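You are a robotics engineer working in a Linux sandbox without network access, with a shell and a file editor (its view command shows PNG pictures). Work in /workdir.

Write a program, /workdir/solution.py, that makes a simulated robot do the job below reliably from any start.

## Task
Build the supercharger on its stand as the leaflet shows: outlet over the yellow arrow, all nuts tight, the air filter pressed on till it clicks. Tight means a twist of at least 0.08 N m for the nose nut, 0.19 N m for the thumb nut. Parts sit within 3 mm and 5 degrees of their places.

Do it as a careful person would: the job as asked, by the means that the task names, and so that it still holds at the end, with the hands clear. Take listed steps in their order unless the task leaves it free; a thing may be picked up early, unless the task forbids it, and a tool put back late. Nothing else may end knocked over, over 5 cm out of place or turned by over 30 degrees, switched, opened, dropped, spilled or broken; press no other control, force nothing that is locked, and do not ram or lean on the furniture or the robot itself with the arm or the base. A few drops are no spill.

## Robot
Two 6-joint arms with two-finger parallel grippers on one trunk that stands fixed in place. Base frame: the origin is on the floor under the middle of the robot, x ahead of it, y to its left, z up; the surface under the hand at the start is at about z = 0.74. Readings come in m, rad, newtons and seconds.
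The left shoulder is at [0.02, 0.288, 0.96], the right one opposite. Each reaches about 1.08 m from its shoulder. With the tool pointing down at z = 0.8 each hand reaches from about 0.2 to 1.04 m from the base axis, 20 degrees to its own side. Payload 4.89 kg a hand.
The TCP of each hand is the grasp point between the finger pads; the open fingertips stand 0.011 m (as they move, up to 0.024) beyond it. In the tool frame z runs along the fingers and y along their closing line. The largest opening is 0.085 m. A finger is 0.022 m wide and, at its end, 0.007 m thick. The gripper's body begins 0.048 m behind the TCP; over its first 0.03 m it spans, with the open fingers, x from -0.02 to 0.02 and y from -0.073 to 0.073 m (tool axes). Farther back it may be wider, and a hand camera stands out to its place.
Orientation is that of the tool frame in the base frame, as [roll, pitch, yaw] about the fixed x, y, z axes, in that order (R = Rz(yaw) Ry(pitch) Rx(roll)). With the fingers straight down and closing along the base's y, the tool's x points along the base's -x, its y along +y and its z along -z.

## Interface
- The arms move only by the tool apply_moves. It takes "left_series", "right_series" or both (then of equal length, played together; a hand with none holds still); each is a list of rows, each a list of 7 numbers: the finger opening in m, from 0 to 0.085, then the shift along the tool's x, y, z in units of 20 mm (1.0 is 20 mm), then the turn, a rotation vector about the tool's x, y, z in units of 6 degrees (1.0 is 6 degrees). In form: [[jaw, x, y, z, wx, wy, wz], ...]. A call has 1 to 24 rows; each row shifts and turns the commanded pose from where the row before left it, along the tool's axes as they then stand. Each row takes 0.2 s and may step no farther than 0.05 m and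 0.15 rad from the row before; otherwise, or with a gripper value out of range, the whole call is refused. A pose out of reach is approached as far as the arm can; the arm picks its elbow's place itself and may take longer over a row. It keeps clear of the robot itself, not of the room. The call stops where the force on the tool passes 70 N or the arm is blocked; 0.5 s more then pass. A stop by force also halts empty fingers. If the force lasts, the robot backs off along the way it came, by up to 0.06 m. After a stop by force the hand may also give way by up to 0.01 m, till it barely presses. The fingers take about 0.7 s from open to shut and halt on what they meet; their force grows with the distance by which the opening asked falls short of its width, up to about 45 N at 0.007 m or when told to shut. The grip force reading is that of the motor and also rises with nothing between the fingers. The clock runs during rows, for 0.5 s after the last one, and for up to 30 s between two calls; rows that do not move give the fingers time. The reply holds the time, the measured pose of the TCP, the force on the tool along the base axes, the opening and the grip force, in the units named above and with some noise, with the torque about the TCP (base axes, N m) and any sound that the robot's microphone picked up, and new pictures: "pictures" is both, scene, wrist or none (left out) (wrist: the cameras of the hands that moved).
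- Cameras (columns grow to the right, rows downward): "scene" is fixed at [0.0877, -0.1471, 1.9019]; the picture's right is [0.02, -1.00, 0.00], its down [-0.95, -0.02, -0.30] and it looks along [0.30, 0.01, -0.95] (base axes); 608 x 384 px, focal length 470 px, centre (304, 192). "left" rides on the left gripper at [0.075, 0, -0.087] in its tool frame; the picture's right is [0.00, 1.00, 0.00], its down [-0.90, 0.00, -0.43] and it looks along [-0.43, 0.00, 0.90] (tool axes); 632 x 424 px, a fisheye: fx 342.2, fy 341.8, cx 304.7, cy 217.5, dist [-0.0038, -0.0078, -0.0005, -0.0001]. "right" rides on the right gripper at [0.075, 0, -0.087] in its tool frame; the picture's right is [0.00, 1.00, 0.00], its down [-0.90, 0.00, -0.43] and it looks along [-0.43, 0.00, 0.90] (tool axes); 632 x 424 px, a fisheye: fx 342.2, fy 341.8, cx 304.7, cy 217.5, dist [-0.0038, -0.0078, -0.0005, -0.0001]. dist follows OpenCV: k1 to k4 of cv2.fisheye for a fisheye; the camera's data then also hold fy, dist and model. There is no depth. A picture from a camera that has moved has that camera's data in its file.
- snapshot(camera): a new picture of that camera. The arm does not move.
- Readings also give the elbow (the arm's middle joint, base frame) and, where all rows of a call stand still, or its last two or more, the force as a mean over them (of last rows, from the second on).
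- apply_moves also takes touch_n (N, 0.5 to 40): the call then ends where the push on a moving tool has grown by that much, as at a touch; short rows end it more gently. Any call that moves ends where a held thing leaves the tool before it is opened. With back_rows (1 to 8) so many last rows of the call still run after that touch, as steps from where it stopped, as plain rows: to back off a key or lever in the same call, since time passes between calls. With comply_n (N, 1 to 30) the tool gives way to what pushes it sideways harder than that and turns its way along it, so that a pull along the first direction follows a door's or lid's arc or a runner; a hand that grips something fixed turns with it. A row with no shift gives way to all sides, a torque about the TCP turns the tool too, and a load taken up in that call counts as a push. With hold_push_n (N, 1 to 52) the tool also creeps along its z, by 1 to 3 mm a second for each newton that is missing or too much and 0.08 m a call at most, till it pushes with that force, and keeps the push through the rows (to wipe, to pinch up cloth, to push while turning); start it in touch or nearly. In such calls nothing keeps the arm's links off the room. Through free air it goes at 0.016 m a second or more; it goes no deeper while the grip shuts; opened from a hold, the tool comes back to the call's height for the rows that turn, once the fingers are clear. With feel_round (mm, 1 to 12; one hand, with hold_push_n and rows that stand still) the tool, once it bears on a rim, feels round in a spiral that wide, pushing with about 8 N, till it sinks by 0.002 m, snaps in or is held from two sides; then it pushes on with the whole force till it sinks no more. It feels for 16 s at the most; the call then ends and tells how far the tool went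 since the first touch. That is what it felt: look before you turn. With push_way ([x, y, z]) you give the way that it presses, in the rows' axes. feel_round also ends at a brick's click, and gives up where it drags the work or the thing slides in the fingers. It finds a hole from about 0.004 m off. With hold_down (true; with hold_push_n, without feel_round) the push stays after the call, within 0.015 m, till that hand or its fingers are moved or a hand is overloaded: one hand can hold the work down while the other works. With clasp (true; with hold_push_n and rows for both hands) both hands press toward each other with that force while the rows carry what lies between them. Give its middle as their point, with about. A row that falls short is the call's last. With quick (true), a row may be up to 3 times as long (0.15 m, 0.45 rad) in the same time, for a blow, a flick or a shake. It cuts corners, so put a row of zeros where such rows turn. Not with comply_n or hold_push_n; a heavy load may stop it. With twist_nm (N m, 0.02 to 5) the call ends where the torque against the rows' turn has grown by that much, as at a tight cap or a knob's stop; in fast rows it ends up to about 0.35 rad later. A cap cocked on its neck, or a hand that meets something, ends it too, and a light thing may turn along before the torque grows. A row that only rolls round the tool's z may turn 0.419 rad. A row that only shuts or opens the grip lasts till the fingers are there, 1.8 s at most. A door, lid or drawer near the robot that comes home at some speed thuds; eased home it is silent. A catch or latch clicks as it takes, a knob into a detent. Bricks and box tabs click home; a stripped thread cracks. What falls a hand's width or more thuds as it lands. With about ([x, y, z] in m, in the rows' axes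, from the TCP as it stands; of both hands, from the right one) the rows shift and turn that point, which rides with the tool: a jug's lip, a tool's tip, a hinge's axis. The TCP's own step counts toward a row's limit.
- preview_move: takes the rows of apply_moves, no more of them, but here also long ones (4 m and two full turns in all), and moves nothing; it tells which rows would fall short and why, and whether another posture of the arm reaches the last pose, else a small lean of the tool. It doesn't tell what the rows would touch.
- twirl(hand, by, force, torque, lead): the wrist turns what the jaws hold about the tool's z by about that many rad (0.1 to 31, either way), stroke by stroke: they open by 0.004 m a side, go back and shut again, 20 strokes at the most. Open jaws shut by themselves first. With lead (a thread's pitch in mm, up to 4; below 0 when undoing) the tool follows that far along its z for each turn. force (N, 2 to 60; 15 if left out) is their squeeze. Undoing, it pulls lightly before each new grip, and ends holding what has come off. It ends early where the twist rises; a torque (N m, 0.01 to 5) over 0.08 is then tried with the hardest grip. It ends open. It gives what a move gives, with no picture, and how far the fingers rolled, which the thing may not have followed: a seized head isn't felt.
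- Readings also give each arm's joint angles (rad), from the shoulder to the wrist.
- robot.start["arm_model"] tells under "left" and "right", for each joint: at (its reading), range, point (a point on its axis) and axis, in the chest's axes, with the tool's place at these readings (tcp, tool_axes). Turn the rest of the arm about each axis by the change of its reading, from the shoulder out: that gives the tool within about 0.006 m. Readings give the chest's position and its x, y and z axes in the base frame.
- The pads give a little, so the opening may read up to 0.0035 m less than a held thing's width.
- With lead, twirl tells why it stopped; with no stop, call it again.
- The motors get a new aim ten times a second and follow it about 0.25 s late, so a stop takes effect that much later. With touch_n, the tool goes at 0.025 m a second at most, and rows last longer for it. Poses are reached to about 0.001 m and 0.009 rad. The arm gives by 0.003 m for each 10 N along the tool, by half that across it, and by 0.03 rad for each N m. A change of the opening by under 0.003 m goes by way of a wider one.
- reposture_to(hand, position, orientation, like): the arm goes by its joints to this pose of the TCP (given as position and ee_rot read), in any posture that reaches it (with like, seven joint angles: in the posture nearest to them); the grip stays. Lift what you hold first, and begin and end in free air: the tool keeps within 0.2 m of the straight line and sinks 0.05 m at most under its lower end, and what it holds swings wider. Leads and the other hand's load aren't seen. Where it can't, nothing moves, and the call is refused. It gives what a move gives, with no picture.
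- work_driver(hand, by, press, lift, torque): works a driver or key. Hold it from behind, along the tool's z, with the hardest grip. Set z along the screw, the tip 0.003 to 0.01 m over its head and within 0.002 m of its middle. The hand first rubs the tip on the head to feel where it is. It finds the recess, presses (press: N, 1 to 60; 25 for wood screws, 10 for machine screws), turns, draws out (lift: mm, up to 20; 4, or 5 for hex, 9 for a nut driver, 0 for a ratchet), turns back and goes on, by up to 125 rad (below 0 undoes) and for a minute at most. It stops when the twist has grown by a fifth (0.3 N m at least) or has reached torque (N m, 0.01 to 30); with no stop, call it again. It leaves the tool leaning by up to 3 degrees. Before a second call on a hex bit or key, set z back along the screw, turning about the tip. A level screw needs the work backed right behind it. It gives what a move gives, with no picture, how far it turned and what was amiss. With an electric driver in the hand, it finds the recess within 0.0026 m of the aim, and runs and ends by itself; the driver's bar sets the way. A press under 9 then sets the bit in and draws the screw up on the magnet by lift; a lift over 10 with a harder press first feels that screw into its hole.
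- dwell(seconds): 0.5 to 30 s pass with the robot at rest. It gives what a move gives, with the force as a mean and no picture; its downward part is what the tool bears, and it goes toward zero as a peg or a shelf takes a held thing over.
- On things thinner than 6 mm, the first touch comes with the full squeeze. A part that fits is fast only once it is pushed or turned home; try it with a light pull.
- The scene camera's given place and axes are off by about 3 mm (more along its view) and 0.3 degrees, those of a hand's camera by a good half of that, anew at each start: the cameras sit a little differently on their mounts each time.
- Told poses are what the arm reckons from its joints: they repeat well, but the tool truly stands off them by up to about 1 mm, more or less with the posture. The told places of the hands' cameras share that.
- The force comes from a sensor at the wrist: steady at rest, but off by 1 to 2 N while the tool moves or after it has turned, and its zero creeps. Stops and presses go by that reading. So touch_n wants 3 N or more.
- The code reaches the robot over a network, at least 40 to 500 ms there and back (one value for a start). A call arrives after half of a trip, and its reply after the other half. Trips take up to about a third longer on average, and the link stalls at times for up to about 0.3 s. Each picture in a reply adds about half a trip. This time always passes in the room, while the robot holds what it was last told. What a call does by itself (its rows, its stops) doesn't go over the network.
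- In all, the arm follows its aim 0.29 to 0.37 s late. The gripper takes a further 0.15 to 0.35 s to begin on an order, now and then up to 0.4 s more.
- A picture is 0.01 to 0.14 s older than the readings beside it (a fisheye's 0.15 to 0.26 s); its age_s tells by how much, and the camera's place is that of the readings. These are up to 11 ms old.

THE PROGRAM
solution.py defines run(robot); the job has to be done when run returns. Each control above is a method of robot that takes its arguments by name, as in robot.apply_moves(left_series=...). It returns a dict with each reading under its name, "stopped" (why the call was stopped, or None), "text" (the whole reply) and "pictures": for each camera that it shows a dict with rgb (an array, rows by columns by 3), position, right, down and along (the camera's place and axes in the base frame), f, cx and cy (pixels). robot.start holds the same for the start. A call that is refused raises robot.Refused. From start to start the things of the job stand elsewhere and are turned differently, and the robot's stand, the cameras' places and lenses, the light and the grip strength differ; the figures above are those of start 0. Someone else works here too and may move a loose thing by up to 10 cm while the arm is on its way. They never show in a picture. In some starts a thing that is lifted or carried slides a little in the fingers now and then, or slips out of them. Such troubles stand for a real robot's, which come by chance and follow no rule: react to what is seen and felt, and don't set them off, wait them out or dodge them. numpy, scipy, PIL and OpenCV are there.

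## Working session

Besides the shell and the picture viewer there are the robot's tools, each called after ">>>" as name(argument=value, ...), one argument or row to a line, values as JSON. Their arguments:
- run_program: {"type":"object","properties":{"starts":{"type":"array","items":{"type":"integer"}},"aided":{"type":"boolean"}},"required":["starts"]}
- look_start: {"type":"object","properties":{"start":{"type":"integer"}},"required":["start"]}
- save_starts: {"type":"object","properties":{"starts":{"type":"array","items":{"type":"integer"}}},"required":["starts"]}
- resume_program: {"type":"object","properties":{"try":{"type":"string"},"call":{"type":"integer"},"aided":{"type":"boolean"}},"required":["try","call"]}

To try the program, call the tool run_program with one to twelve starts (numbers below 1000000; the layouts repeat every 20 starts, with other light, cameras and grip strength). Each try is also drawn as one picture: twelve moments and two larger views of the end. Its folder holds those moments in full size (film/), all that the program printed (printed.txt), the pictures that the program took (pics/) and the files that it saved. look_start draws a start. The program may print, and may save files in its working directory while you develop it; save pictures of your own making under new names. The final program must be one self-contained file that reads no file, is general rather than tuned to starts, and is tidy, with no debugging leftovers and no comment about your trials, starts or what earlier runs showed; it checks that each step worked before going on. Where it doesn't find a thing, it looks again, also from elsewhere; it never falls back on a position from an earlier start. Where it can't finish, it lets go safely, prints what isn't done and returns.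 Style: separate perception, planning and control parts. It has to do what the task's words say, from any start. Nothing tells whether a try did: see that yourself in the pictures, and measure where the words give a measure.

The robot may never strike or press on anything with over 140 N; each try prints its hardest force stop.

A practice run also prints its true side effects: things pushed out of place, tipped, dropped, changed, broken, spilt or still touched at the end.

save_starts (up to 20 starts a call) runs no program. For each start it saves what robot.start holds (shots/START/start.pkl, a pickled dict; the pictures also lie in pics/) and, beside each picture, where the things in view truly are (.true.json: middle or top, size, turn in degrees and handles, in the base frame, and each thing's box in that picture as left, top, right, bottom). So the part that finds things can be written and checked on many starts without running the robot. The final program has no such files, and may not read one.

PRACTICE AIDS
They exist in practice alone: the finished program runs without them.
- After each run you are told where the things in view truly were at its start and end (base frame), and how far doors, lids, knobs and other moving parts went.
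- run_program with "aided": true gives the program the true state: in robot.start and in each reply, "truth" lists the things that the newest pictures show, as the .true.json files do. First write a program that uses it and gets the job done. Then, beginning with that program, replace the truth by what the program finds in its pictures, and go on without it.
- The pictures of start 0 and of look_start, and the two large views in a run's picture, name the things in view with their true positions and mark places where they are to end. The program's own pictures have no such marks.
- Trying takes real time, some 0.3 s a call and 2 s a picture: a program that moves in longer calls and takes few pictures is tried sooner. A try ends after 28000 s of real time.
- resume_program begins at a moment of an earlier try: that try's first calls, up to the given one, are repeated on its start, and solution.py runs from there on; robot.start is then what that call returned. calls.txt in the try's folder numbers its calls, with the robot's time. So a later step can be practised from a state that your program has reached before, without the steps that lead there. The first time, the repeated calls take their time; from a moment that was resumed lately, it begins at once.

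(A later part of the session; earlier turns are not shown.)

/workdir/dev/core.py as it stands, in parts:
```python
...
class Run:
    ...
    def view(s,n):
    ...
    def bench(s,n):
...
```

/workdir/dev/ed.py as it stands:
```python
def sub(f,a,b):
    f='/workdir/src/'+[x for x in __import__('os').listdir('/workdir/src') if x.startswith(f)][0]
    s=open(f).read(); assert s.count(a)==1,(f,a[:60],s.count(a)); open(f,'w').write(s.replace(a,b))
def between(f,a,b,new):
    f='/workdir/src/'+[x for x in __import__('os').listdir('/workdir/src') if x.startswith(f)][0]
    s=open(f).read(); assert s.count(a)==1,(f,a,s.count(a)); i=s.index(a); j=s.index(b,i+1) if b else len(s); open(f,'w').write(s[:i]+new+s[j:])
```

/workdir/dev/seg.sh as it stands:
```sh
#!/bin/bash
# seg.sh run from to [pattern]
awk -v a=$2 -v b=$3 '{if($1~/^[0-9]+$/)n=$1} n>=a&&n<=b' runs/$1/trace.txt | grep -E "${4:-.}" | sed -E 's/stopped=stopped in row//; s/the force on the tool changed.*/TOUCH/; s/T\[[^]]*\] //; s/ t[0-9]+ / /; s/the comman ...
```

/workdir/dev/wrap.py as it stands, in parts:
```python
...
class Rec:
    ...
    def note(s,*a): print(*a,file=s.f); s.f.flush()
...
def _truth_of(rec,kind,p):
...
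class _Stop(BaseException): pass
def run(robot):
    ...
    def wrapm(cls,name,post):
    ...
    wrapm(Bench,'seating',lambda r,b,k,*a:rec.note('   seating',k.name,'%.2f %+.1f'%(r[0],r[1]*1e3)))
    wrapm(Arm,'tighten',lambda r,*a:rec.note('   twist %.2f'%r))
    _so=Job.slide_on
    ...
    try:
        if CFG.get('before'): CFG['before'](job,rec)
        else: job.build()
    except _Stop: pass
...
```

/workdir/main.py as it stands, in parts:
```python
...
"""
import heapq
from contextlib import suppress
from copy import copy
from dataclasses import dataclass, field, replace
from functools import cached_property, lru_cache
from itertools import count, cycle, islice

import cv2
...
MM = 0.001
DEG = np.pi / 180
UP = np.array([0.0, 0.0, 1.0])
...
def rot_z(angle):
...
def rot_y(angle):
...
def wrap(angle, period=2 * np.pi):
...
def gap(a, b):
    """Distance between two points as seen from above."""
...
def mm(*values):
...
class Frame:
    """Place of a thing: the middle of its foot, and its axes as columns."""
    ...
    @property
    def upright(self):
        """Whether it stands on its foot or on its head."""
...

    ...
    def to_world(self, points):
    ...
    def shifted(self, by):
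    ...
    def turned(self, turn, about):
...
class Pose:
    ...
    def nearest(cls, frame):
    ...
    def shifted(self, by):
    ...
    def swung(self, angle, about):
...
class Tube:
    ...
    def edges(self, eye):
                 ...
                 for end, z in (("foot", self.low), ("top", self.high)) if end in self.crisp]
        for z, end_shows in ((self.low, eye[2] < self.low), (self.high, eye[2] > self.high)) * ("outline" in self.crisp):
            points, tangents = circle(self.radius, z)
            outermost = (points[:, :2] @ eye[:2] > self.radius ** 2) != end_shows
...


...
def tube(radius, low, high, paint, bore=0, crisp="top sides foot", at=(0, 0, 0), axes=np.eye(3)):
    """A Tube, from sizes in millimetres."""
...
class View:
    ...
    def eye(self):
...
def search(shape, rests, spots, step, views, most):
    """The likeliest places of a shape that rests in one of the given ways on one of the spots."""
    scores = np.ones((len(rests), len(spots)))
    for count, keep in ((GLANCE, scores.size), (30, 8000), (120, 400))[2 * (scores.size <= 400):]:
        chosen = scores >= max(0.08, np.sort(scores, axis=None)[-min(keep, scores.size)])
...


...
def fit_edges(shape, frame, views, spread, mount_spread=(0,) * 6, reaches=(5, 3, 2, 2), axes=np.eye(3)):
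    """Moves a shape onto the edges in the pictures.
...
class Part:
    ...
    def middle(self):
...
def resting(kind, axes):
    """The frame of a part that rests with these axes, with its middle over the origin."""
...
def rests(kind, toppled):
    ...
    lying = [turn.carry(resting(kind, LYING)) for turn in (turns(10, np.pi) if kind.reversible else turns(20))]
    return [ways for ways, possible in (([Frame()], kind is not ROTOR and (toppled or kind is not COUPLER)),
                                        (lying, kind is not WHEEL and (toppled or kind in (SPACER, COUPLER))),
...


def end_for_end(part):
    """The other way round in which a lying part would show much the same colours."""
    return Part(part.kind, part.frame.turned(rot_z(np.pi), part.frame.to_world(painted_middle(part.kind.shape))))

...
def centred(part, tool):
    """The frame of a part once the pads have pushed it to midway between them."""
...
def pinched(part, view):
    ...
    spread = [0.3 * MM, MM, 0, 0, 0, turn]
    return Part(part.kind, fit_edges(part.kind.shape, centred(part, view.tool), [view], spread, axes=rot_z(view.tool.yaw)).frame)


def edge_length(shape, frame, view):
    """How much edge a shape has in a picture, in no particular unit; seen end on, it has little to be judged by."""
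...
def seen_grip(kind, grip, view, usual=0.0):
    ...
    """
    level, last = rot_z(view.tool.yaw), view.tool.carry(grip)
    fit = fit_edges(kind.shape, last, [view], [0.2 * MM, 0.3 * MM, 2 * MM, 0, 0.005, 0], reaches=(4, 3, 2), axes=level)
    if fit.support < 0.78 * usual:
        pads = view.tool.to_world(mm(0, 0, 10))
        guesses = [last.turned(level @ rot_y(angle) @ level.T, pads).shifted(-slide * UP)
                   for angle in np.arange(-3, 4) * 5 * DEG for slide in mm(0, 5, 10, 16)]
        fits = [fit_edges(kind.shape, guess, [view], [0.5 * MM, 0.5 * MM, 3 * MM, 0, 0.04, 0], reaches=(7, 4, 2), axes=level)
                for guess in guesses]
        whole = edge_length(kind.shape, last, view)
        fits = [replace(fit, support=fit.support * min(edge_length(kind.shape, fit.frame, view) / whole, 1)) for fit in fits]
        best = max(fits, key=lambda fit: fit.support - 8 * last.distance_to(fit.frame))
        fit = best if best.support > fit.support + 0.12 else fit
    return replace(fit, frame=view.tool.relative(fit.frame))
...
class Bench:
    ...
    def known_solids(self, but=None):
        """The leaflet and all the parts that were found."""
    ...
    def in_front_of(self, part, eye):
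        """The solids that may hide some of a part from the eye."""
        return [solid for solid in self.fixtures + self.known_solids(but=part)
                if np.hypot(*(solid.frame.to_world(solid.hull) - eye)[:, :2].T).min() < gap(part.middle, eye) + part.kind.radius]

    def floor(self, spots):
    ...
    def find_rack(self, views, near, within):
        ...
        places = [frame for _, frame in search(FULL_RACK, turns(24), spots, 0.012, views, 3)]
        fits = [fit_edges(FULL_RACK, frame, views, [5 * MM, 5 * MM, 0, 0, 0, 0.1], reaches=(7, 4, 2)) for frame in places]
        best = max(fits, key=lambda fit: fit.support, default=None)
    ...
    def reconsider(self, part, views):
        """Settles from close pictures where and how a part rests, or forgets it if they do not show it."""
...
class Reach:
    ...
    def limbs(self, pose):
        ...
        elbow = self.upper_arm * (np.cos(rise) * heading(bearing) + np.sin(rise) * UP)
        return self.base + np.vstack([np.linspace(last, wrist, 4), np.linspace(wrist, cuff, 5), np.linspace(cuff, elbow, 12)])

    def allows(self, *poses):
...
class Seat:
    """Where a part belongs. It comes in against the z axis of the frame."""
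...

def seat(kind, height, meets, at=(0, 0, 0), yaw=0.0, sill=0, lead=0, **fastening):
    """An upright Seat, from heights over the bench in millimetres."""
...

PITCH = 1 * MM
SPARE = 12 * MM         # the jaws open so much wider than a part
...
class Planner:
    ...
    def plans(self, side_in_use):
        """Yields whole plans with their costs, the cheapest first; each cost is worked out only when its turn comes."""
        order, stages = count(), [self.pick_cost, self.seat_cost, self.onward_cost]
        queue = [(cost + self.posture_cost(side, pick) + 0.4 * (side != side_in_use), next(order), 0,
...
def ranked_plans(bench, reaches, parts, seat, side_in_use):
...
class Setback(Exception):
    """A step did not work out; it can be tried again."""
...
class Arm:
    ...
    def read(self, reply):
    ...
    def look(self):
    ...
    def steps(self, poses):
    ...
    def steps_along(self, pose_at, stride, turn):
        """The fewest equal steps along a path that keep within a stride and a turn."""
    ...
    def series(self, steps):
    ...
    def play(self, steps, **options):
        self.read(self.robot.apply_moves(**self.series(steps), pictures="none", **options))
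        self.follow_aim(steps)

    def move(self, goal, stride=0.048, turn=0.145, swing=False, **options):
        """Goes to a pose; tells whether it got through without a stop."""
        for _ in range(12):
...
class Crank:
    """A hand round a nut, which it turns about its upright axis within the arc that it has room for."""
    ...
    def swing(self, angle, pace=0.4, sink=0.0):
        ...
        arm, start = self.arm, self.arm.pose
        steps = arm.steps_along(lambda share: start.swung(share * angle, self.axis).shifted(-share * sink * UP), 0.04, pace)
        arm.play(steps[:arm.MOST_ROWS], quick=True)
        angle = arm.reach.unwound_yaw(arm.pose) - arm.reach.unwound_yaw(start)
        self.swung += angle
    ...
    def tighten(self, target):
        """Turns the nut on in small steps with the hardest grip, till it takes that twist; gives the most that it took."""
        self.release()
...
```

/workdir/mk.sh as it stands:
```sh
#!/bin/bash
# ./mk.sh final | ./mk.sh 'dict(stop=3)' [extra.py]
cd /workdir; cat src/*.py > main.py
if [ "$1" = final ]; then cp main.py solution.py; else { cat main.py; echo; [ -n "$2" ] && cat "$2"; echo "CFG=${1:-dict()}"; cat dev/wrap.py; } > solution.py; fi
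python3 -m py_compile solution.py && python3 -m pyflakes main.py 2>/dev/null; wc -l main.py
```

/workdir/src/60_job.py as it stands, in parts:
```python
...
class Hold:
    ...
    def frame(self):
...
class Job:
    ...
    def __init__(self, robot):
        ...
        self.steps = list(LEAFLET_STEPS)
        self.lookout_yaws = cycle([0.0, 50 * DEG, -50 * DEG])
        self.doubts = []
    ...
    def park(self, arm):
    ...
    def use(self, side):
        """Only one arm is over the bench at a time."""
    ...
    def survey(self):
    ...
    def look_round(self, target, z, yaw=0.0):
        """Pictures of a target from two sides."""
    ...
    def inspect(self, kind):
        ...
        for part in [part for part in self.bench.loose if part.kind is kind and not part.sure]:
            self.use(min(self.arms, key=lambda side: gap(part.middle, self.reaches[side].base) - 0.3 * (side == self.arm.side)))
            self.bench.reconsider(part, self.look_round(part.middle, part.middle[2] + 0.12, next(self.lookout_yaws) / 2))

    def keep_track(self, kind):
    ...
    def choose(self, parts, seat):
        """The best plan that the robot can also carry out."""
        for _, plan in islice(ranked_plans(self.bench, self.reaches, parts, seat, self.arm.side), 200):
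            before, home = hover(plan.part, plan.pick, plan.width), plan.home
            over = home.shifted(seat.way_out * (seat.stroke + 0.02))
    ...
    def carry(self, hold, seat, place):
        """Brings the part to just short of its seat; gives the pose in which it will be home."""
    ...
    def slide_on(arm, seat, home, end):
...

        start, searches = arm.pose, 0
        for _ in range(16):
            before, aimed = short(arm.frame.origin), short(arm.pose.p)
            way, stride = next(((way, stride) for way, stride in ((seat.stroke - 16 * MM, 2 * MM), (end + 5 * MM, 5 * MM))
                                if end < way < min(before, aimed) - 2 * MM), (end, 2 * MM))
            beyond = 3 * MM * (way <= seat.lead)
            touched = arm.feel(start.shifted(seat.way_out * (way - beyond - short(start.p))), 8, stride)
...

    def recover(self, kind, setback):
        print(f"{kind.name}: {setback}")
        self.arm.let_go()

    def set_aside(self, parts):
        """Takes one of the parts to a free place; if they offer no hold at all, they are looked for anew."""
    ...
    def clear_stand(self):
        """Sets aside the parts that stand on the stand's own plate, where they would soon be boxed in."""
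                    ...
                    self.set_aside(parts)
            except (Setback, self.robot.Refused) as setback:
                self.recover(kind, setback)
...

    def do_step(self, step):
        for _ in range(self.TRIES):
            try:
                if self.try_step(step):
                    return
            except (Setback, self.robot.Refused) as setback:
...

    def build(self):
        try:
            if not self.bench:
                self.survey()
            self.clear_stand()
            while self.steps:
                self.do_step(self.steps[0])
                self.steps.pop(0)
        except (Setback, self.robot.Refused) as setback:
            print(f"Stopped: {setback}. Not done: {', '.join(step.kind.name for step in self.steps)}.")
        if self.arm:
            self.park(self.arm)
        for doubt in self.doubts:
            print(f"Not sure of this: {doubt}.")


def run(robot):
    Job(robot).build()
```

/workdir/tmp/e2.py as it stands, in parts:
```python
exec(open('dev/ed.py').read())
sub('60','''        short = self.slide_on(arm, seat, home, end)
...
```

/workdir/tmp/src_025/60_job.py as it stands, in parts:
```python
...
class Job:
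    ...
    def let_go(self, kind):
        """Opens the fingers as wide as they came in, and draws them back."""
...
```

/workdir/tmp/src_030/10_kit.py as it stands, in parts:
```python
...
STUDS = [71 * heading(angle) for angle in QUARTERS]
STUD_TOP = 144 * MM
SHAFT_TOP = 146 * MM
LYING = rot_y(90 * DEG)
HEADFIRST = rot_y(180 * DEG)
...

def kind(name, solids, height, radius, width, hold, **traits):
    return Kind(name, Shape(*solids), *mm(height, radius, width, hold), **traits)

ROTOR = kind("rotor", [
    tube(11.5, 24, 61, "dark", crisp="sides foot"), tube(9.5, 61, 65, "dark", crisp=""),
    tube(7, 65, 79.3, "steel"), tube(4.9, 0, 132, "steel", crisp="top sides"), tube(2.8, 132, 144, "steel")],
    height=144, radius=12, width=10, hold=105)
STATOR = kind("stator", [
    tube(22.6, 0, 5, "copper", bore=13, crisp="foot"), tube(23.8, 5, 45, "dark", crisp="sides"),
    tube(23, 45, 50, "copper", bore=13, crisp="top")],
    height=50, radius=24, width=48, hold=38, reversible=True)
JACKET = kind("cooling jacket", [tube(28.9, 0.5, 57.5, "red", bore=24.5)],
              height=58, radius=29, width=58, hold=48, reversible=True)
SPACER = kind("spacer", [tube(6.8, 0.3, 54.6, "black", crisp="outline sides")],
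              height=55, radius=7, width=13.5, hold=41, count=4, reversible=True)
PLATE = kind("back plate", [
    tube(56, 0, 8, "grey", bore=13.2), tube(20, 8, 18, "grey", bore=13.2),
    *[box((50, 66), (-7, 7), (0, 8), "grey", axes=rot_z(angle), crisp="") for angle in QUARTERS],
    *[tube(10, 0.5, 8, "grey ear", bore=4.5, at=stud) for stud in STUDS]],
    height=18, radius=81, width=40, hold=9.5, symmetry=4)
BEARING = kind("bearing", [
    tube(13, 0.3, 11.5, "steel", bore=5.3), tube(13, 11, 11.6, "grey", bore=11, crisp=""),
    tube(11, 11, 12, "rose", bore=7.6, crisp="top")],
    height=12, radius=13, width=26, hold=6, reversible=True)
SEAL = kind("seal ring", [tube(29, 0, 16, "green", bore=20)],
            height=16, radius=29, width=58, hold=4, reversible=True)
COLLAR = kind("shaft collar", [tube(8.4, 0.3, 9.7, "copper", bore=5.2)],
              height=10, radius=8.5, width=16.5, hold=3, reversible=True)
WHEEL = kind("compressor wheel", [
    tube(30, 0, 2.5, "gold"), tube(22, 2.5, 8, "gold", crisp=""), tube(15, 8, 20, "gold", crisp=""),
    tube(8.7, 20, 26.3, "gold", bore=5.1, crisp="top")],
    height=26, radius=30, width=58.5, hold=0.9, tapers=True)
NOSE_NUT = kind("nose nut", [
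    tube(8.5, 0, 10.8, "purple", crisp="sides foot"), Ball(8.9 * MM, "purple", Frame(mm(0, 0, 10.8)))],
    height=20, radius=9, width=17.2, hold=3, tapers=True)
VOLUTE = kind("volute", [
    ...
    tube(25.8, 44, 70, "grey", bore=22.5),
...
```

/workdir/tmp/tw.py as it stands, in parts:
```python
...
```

```bash
cd /workdir; cat > tmp/e3.py <<'EOF'
exec(open('dev/ed.py').read())
import re
sub('00','''        for z, end_shows in ((self.low, eye[2] < self.low), (self.high, eye[2] > self.high)) * ("outline" in self.crisp):
''','''        ends = (self.low, eye[2] < self.low), (self.high, eye[2] > self.high)
        for z, end_shows in ends if "outline" in self.crisp else ():
''')
sub('00','from itertools import count, cycle, islice\n','')
sub('00','import heapq\n','import heapq\nimport itertools\n')
sub('40','order, stages = count(),','order, stages = itertools.count(),')
sub('60','= cycle(','= itertools.cycle(')
sub('60','''        for _, plan in islice(ranked_plans(self.bench, self.reaches, parts, seat, self.arm.side), 200):
''','''        for _, plan in itertools.islice(ranked_plans(self.bench, self.reaches, parts, seat, self.arm.side), 200):
''')
sub('10','''STUD_TOP = 144 * MM
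SHAFT_TOP = 146 * MM
''','')
s=open('src/10_kit.py').read()
s=s.replace('''def kind(name, solids, height, radius, width, hold, **traits):
''','''def sort_of(name, solids, height, radius, width, hold, **traits):
    """A Kind, from sizes in millimetres."""
''')
out=[];inside=False
for l in s.split('\n'):
    if re.match(r'[A-Z_]+ = kind\(',l): l=l.replace('= kind(','= sort_of('); inside=True
    elif inside and l.startswith('     '): l='   '+l
    elif not l.startswith('    '): inside=False
    out.append(l)
open('src/10_kit.py','w').write('\n'.join(out))
sub('10','''THUMB_NUT = sort_of("thumb nut", [tube(6.2, 0, 5.5, "gold", crisp="sides foot"), tube(12.2, 5.5, 16.8, "gold", bore=3.2)],
                    height=17,''','''THUMB_NUT = sort_of("thumb nut", [
    tube(6.2, 0, 5.5, "gold", crisp="sides foot"), tube(12.2, 5.5, 16.8, "gold", bore=3.2)],
    height=17,''')
between('40','def seat(kind, height, meets,','PITCH = 1 * MM','''def upright(kind, height, meets, at=(0, 0, 0), yaw=0.0, sill=0, lead=0, **fastening):
    """An upright Seat, from heights over the bench in millimetres."""
    return Seat(kind, Frame(mm(*at) + mm(0, 0, height), rot_z(yaw)), *mm(meets - height, sill, lead), **fastening)


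# The seats are given from the stand, whose yellow arrow points along its -y.
LEAFLET_STEPS = [
    upright(ROTOR, 2, 26),
    upright(STATOR, 20, 146),
    upright(JACKET, 23, 146),
    *[upright(SPACER, 26, 144, stud) for stud in STUDS],
    upright(PLATE, 81, 146),
    upright(BEARING, 87, 146, sill=13.5),
    upright(SEAL, 89, 146),
    upright(COLLAR, 99, 146, sill=7.5),
    upright(WHEEL, 109, 146),
    upright(NOSE_NUT, 135.5, 146, lead=6.3, twist=0.08),
    upright(VOLUTE, 89, 155, yaw=-90 * DEG),
    *[upright(THUMB_NUT, 124.5, 144, stud, lead=6.5, twist=0.19) for stud in STUDS],
    Seat(COUPLER, Frame(mm(-46.5, -74.8, 108), rot_z(-90 * DEG) @ LYING), 36 * MM, push="press"),
    upright(FILTER, 147, 159, push="click")]

'''.replace('upright(','seat_for('))
between('30','    return [ways for ways, possible in (([Frame()]','\n\ndef end_for_end','''    choices = (([Frame()], kind is not ROTOR and (toppled or kind is not COUPLER)),
               (lying, kind is not WHEEL and (toppled or kind in (SPACER, COUPLER))),
               ([resting(kind, HEADFIRST)], toppled and kind in (THUMB_NUT, FILTER)))
    return [ways for ways, possible in choices if possible]
''')
sub('30','''    return Part(part.kind, fit_edges(part.kind.shape, centred(part, view.tool), [view], spread, axes=rot_z(view.tool.yaw)).frame)
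''','''    fit = fit_edges(part.kind.shape, centred(part, view.tool), [view], spread, axes=rot_z(view.tool.yaw))
    return Part(part.kind, fit.frame)
''')
between('30','    level, last = rot_z(view.tool.yaw), view.tool.carry(grip)','        best = max(fits, key=lambda fit: fit.support - 8','''    level, last = rot_z(view.tool.yaw), view.tool.carry(grip)

    def refit(guess):
        fit = fit_edges(kind.shape, guess, [view], [*mm(0.5, 0.5, 3), 0, 0.04, 0], reaches=(7, 4, 2), axes=level)
        return replace(fit, support=fit.support * min(edge_length(kind.shape, fit.frame, view) / whole, 1))

    fit = fit_edges(kind.shape, last, [view], [*mm(0.2, 0.3, 2), 0, 0.005, 0], reaches=(4, 3, 2), axes=level)
    if fit.support < 0.78 * usual:
        pads, whole = view.tool.to_world(mm(0, 0, 10)), edge_length(kind.shape, last, view)
        fits = [refit(last.turned(level @ rot_y(angle) @ level.T, pads).shifted(-slide * UP))
                for angle in np.arange(-3, 4) * 5 * DEG for slide in mm(0, 5, 10, 16)]
''')
sub('30','''        return [solid for solid in self.fixtures + self.known_solids(but=part)
                if np.hypot(*(solid.frame.to_world(solid.hull) - eye)[:, :2].T).min() < gap(part.middle, eye) + part.kind.radius]
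''','''        far_side = gap(part.middle, eye) + part.kind.radius
        return [solid for solid in self.fixtures + self.known_solids(but=part)
                if np.hypot(*(solid.frame.to_world(solid.hull) - eye)[:, :2].T).min() < far_side]
''')
sub('30','''[5 * MM, 5 * MM, 0, 0, 0, 0.1], reaches=(7, 4, 2)) for frame in places]''','''[*mm(5, 5), 0, 0, 0, 0.1], reaches=(7, 4, 2)) for frame in places]''')
sub('40','''        return self.base + np.vstack([np.linspace(last, wrist, 4), np.linspace(wrist, cuff, 5), np.linspace(cuff, elbow, 12)])
''','''        links = np.linspace(last, wrist, 4), np.linspace(wrist, cuff, 5), np.linspace(cuff, elbow, 12)
        return self.base + np.vstack(links)
''')
sub('50','''        steps = arm.steps_along(lambda share: start.swung(share * angle, self.axis).shifted(-share * sink * UP), 0.04, pace)
''','''        steps = arm.steps_along(lambda share: start.swung(share * angle, self.axis).shifted(-share * sink * UP),
                                0.04, pace)
''')
sub('50','"""Turns the nut on in small steps with the hardest grip, till it takes that twist; gives the most that it took."""','"""Turns the nut on in small steps with the hardest grip, up to that twist; gives the most that it took."""')
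sub('60','''            self.use(min(self.arms, key=lambda side: gap(part.middle, self.reaches[side].base) - 0.3 * (side == self.arm.side)))
            self.bench.reconsider(part, self.look_round(part.middle, part.middle[2] + 0.12, next(self.lookout_yaws) / 2))
''','''            nearest = min(self.arms.values(), key=lambda arm: gap(part.middle, arm.reach.base) - 0.3 * (arm is self.arm))
            self.use(nearest.side)
            views = self.look_round(part.middle, part.middle[2] + 0.12, next(self.lookout_yaws) / 2)
            self.bench.reconsider(part, views)
'''.replace('nearest','handy'))
sub('60','''            way, stride = next(((way, stride) for way, stride in ((seat.stroke - 16 * MM, 2 * MM), (end + 5 * MM, 5 * MM))
                                if end < way < min(before, aimed) - 2 * MM), (end, 2 * MM))
''','''            way, stride = next((leg for leg in legs if end < leg[0] < min(before, aimed) - 2 * MM), (end, 2 * MM))
''')
sub('60','''        start, searches = arm.pose, 0
''','''        legs = (seat.stroke - 16 * MM, 2 * MM), (end + 5 * MM, 5 * MM)      # how far in, and in what strides
        start, searches = arm.pose, 0
''')
# refusals become setbacks
sub('50','''        self.read(self.robot.apply_moves(**self.series(steps), pictures="none", **options))
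''','''        try:
            self.read(self.robot.apply_moves(**self.series(steps), pictures="none", **options))
        except self.robot.Refused as refusal:
            raise Setback(f"the robot refused a move: {refusal}") from refusal
''')
s=open('src/60_job.py').read(); s=s.replace('except (Setback, self.robot.Refused) as setback','except Setback as setback'); open('src/60_job.py','w').write(s)
sub('20','''    scores = np.ones((len(rests), len(spots)))
''','''    if not len(spots) or not views:
        return []
    scores = np.ones((len(rests), len(spots)))
''')
sub('60','''    def recover(self, kind, setback):
        print(f"{kind.name}: {setback}")
        self.arm.let_go()
''','''    def recover(self, kind, setback):
        print(f"{kind.name}: {setback}")
        with suppress(Setback):
            self.arm.let_go()
''')
sub('60','''    def do_step(self, step):
        for _ in range(self.TRIES):
''','''    def do_step(self, step):
        earlier_doubts = len(self.doubts)
        for _ in range(self.TRIES):
            del self.doubts[earlier_doubts:]
''')
between('60','    def build(self):','\n\ndef run(robot):','''    def build(self):
        try:
            if not self.bench:
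                self.survey()
            self.clear_stand()
            while self.steps:
                self.do_step(self.steps[0])
                self.steps.pop(0)
            print("All the steps of the leaflet were carried out.")
        except Setback as setback:
            print(f"Stopped: {setback}. Not done: {', '.join(step.kind.name for step in self.steps)}.")
        for doubt in self.doubts:
            print(f"Not sure of this: {doubt}.")
        if self.arm:
            with suppress(Setback):
                self.park(self.arm)
''')
EOF
python3 tmp/e3.py && ./mk.sh final; awk 'length>120{print FILENAME":"FNR":"$0}' src/*.py; sed -n 50,104p src/10_kit.py | cut -c1-70 | head -30; grep -n "STUD_TOP\|SHAFT_TOP\|islice\|cycle(" dev/*.py | head
```

```text
2098 main.py

def sort_of(name, solids, height, radius, width, hold, **traits):
    """A Kind, from sizes in millimetres."""
    return Kind(name, Shape(*solids), *mm(height, radius, width, hold)


ROTOR = sort_of("rotor", [
    tube(11.5, 24, 61, "dark", crisp="sides foot"), tube(9.5, 61, 65, 
    tube(7, 65, 79.3, "steel"), tube(4.9, 0, 132, "steel", crisp="top 
    height=144, radius=12, width=10, hold=105)
STATOR = sort_of("stator", [
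    tube(22.6, 0, 5, "copper", bore=13, crisp="foot"), tube(23.8, 5, 4
    tube(23, 45, 50, "copper", bore=13, crisp="top")],
    height=50, radius=24, width=48, hold=38, reversible=True)
JACKET = sort_of("cooling jacket", [tube(28.9, 0.5, 57.5, "red", bore=
                 height=58, radius=29, width=58, hold=48, reversible=T
SPACER = sort_of("spacer", [tube(6.8, 0.3, 54.6, "black", crisp="outli
                 height=55, radius=7, width=13.5, hold=41, count=4, re
PLATE = sort_of("back plate", [
    tube(56, 0, 8, "grey", bore=13.2), tube(20, 8, 18, "grey", bore=13
    *[box((50, 66), (-7, 7), (0, 8), "grey", axes=rot_z(angle), crisp=
    *[tube(10, 0.5, 8, "grey ear", bore=4.5, at=stud) for stud in STUD
    height=18, radius=81, width=40, hold=9.5, symmetry=4)
BEARING = sort_of("bearing", [
    tube(13, 0.3, 11.5, "steel", bore=5.3), tube(13, 11, 11.6, "grey",
    tube(11, 11, 12, "rose", bore=7.6, crisp="top")],
    height=12, radius=13, width=26, hold=6, reversible=True)
SEAL = sort_of("seal ring", [tube(29, 0, 16, "green", bore=20)],
               height=16, radius=29, width=58, hold=4, reversible=True
COLLAR = sort_of("shaft collar", [tube(8.4, 0.3, 9.7, "copper", bore=5
```

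```bash
cd /workdir; python3 - <<'EOF'
exec(open('dev/ed.py').read())
sub('60','''            if not self.bench:
                self.survey()
''','''            self.survey()
''')
s=open('dev/wrap.py').read()
s=s.replace("wrapm(Arm,'tighten',","wrapm(Crank,'tighten',").replace("    try:\n        if CFG.get('before')","    if CFG.get('resume'): job.survey=lambda:None\n    try:\n        if CFG.get('before')")
open('dev/wrap.py','w').write(s)
EOF
head -3 runs/030_start9/trace.txt | cut -c1-150; grep '== done 1[4-9]' runs/028_start9/trace.txt | cut -c1-60; ./mk.sh 'dict(resume="/workdir/runs/028_start9/ck16.pkl",stop=17)'
```

```text
459 t820 set_jaws<let_go<twtest r n1 p[611.2 -50.2 890.8] F[ 2.   1.6 -0.3] T[-210  280   10] o34.5
460 t821 move<let_go<twtest r n2 p[610.9 -50.2 920.6] F[ 1.8  1.3 -1.1] T[-160  250  -10] o34.5
461 t821 can_reach<choose<approach
== done 14 call 458 t671 real 1297 volute truth-seat [ -1.1 
== done 15 call 551 t821 real 1643 thumb nut truth-seat [-29
== done 16 call 827 t1155 real 2669 thumb nut truth-seat [-2
== done 17 call 1111 t1499 real 3817 thumb nut truth-seat [-
== done 18 call 1206 t1644 real 4145 thumb nut truth-seat [-
== done 19 call 1235 t1681 real 4207 outlet coupler truth-se
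2097 main.py
```

```bash
cd /workdir; head -3 runs/030_start9/calls.txt | cut -c1-200; wc -l runs/030_start9/calls.txt runs/028_start9/calls.txt; grep -n -i "resum" runs/030_start9/*.txt runs/029_start9/*.txt | head -5 | cut -c1-200; dev/seg.sh 028_start9 544 553 | cut -c1-120; sed -n '546,553p' runs/028_start9/calls.txt | cut -c1-120; grep -n " 820\.\| 819\." runs/030_start9/calls.txt | cut -c1-120 | head
```

```text
1 1.5 s apply_moves
2 3.6 s apply_moves
3 4.5 s apply_moves
  722 runs/030_start9/calls.txt
 1260 runs/028_start9/calls.txt
 1982 total
544 stroke<tighten<screw r n1 p[611.3 -50.1 891. ] F[ 1.1 1.8 -0.5] o24.0
545 stroke<tighten<screw r n1 p[611.3 -50.1 891. ] F[ 1.1 1.2 -0.5] o24.0
546 stroke<tighten<screw r n1 p[611.3 -50.1 891. ] F[ 1.5 1.7 -1.1] o24.5
547 stroke<tighten<screw r n1 p[611.3 -50.1 891. ] F[ 2. 1.4 -0.6] o24.5
548 set_jaws<tighten<screw r n1 p[611.3 -50.1 891. ] F[ 2. 1.7 -0.4] o32.5
 twist 0.24
549 set_jaws<let_go<transfer r n1 p[611.3 -50.1 891. ] F[ 2. 1.7 -0.3] o37.5
550 move<let_go<transfer r n2 p[611. -50.1 920.9] F[ 2.1 1.9 -0.4] o37.5
551 look<height_on_seat<confirm
 seating thumb nut 0.91 +2.1
== done 15 call 551 real 1643 thumb nut truth-seat [-290.1 -237.1 -125. ] tilt 0
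552 can_reach<choose<approach
 plan thumb nut right yaw 0 tilt 0 > yaw 75 tilt 0
553 move<travel<look_at r n1 p[610.5 -50.2 928.7] F[ 2.1 1.7 -0.6] o85.3
546 815.6 s apply_moves
547 816.5 s apply_moves
548 818.2 s apply_moves
549 819.5 s apply_moves
550 820.6 s apply_moves
551 820.6 s snapshot
552 821.5 s preview_move
553 823.1 s apply_moves
549:549 819.8 s apply_moves
550:550 820.9 s apply_moves
```

```bash
cd /workdir; cat > tmp/x_tw2.py <<'EOF'
def twtest(job,rec):
    job.arm=job.arms['right']; job.arm.jaws=job.arm.spread=.034; job.arm.let_go(); B=job.bench
    B.loose[:]=[p for p in B.loose if p.kind is not THUMB_NUT or gap(p.middle,np.array([.322,-.288,0]))<.01]
    B.missing=lambda kind:0
    f=Crank.tighten
    def tighten(c,target):
        r=f(c,target); c.arm.look(); t=_truth_of(rec,THUMB_NUT,c.axis); rec.note('##','%.2f'%r,t['yaw'] if t and gap(t['centre'],c.axis)<.01 else None,c.arm.heard); return r
    Crank.tighten=tighten
    job.do_step(LEAFLET_STEPS[16])
EOF
./mk.sh 'dict(resume="/workdir/runs/028_start9/ck14.pkl",before=twtest)' tmp/x_tw2.py
```

```text
2097 main.py
```

>>> resume_program(
  try="028_start9",
  call=548,
  aided=true,
)

```text
start 9: the program ran to its end; ended at 995 s after 124 calls; force stops 0; side effects: none; picture: runs/031_start9/film.png
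truly, at the start (base frame, m): rotor middle [0.625, 0.115, 0.822], turned -90.0 degrees; stator middle [0.541, 0.112, 0.765], turned -70.0 degrees; cooling jacket middle [0.358, 0.149, 0.769], turned -158.0 degrees; long spacer middle [0.638, 0.196, 0.775], turned -60.0 degrees; long spacer middle [0.778, 0.305, 0.767], turned -37.0 degrees; long spacer middle [0.679, 0.002, 0.767], turned 43.0 degrees; long spacer middle [0.658, -0.185, 0.767], turned 23.0 degrees; back plate middle [0.497, 0.37, 0.749], turned -15.0 degrees; sealed bearing middle [0.438, 0.099, 0.746], turned -60.0 degrees; seal ring middle [0.392, -0.022, 0.748], turned -79.0 degrees; shaft collar middle [0.803, 0.142, 0.745], turned 14.0 degrees; compressor wheel middle [0.345, -0.122, 0.753], turned -77.0 degrees; volute middle [0.605, -0.345, 0.775], turned -88.0 degrees; outlet coupler middle [0.39, -0.21, 0.763], turned 90.0 degrees; nose nut middle [0.329, 0.057, 0.75], turned -36.0 degrees; thumb nut middle [0.322, -0.288, 0.748], turned 60.0 degrees
truly, at the end (base frame, m): cooling jacket middle [0.54, -0.05, 0.792], turned -171.0 degrees; long spacer middle [0.54, 0.021, 0.793], turned -75.0 degrees; long spacer middle [0.611, -0.05, 0.793], turned -49.0 degrees; long spacer middle [0.469, -0.05, 0.793], turned 50.0 degrees; back plate middle [0.54, -0.05, 0.83], turned -90.0 degrees; volute middle [0.54, -0.065, 0.864], turned -90.0 degrees; outlet coupler middle [0.39, -0.21, 0.763], turned 90.0 degrees; nose nut middle [0.54, -0.05, 0.886], turned -32.0 degrees; thumb nut middle [0.469, -0.05, 0.873], turned 54.0 degrees; thumb nut middle [0.412, -0.31, 0.748], turned -138.0 degrees; thumb nut middle [0.316, -0.227, 0.748], turned -43.0 degrees; thumb nut middle [0.611, -0.05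, 0.873], turned 0.0 degrees; air filter middle [0.546, -0.186, 0.767], turned 47.0 degrees; leaflet middle [0.84, -0.135, 0.873], turned -83.0 degrees
```

```bash
cd /workdir; grep -E '##|PRINT|== done' runs/031_start9/trace.txt | cut -c1-150; cat runs/031_start9/printed.txt | tail -5 | cut -c1-200; grep -E 'swing<turn' runs/031_start9/trace.txt | tail -8 | cut -c1-150; python3 tmp/tw.py 031_start9 0 2000 2>&1 | cut -c1-600
```

```text
## 0.20 56.0 set()
## 0.27 54.0 set()
== done 15 call 582 t995 real 367 thumb nut truth-seat [-1.1  1.6 -0. ] tilt 0
507 t909 swing<turn<screw r n15 p[469.3 -50.5 890. ] F[-0.8  5.4  0.8] T[-720  600   70] o24.5
509 t915 swing<turn<screw r n15 p[470.7 -50.7 889.7] F[-4.9 -4.7  1.3] T[ 680 -730  -40] o32.8
511 t920 swing<turn<screw r n15 p[469.2 -50.2 887.6] F[-0.2  6.  -1.8] T[-720  640  110] o24.5
513 t925 swing<turn<screw r n15 p[471.6 -49.8 888.2] F[-4.6 -4.3  1.3] T[ 610 -670  -10] o32.8
515 t931 swing<turn<screw r n15 p[469.7 -49.6 887.8] F[ 3.2  7.6 -2.5] T[-680  670   90] o24.5
517 t934 swing<turn<screw r n8 p[472.8 -51.4 888.2] F[-1.3 -1.3  0.4] T[ 190 -210  -10] o32.8
553 t968 swing<turn<screw r n6 p[470.4 -48.8 887.9] F[-1.6  8.  -1.8] T[-770  640  -10] o24.5
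555 t972 swing<turn<screw r n8 p[473.8 -50.5 888.3] F[-1.8 -1.7 -0.1] T[ 270 -250  -20] o32.8
Traceback (most recent call last):
  File "/workdir/tmp/tw.py", line 7, in <module>
    else: line+=' [%d: %d o%.1f F%.0f z%.1f]'%(n,r[s+'_ft_torque'][2]*1e3,r[s+'_opening']*1e3,r[s+'_finger_force'],r[s+'_position'][2]*1e3)
                                                 ~^^^^^^^^^^^^^^^^
KeyError: 'right_ft_torque'
```

```bash
cd /workdir; dev/seg.sh 031_start9 474 560 'swing<turn|slide_on|settle|twist|##' | cut -c1-140; dev/seg.sh 031_start9 518 552 'swing<tighten' | awk 'NR%6==1' | cut -c1-120
```

```text
477 move<go<settle r n1 p[472.2 -50. 919. ] F[ 0. -0.6 1.2] o24.8
478 move<feel<slide_on r n3 p[472.8 -49.5 906.2] F[ 0.3 1. -1.2] o24.8
479 move<feel<slide_on r n5 p[472.8 -48.9 901. ] F[2.2 1.9 6.3] o24.8
483 swing<turn<screw r n7 p[469.9 -49.8 898.6] F[ 1.1 6.3 -1.2] o24.8
485 swing<turn<screw r n15 p[470.5 -50.3 898.8] F[-4.4 -4.2 1.1] o33.3
487 swing<turn<screw r n15 p[469.1 -50.5 897.1] F[ 0. 6.2 -1.5] o24.0
489 swing<turn<screw r n15 p[470.6 -50.6 897. ] F[-4.8 -5.2 1.1] o32.8
491 swing<turn<screw r n15 p[469.3 -50.3 895.9] F[-0.2 6.1 -1.3] o24.0
493 swing<turn<screw r n15 p[470.4 -50.5 895.8] F[-3.9 -4.6 1.6] o32.8
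495 swing<turn<screw r n15 p[468.8 -50.8 894.3] F[-0.3 7. -1.7] o24.5
497 swing<turn<screw r n15 p[470.8 -50.9 894.3] F[-4.7 -4.5 1.6] o32.8
499 swing<turn<screw r n15 p[469. -50.4 893. ] F[-0.8 6.2 0.4] o24.5
501 swing<turn<screw r n15 p[470.5 -50.5 892.5] F[-4.4 -3.9 1.2] o32.8
503 swing<turn<screw r n15 p[469. -50.6 891.4] F[-0.5 5.7 -1.8] o24.5
505 swing<turn<screw r n15 p[470.8 -50.5 891.2] F[-4.7 -3.8 1.5] o32.8
507 swing<turn<screw r n15 p[469.3 -50.5 890. ] F[-0.8 5.4 0.8] o24.5
509 swing<turn<screw r n15 p[470.7 -50.7 889.7] F[-4.9 -4.7 1.3] o32.8
511 swing<turn<screw r n15 p[469.2 -50.2 887.6] F[-0.2 6. -1.8] o24.5
513 swing<turn<screw r n15 p[471.6 -49.8 888.2] F[-4.6 -4.3 1.3] o32.8
515 swing<turn<screw r n15 p[469.7 -49.6 887.8] F[ 3.2 7.6 -2.5] o24.5
517 swing<turn<screw r n8 p[472.8 -51.4 888.2] F[-1.3 -1.3 0.4] o32.8
 twist 0.20
## 0.20 56.0 set()
553 swing<turn<screw r n6 p[470.4 -48.8 887.9] F[-1.6 8. -1.8] o24.5
555 swing<turn<screw r n8 p[473.8 -50.5 888.3] F[-1.8 -1.7 -0.1] o32.8
520 swing<tighten<tighten r n1 p[471. -48.9 888.6] F[-9.5 4.3 2.7] o24.8
526 swing<tighten<tighten r n1 p[471. -49.3 888.3] F[-6.4 5.9 -0.2] o24.8
532 swing<tighten<tighten r n1 p[471.5 -49.4 888.3] F[-5.6 7. -0.4] o24.0
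538 swing<tighten<tighten r n1 p[471.9 -49.9 888. ] F[-2.4 5.4 -0.2] o24.5
544 swing<tighten<tighten r n1 p[472.9 -50.4 888.2] F[-1.9 3.1 -1. ] o24.8
```

```bash
cd /workdir; ./mk.sh 'dict()'; rm -rf tmp/src_032; cp -r src tmp/src_032; (nohup sh -c 'for i in $(seq 1 600); do free -m | awk "/Mem/{print \$3,\$7}"; sleep 10; done' > tmp/mem.txt 2>&1 &) ; df -h /workdir | tail -1; du -sh runs
```

```text
2097 main.py
/dev/vda        252G  4.2G   77G   6% /
2.7G	runs
```

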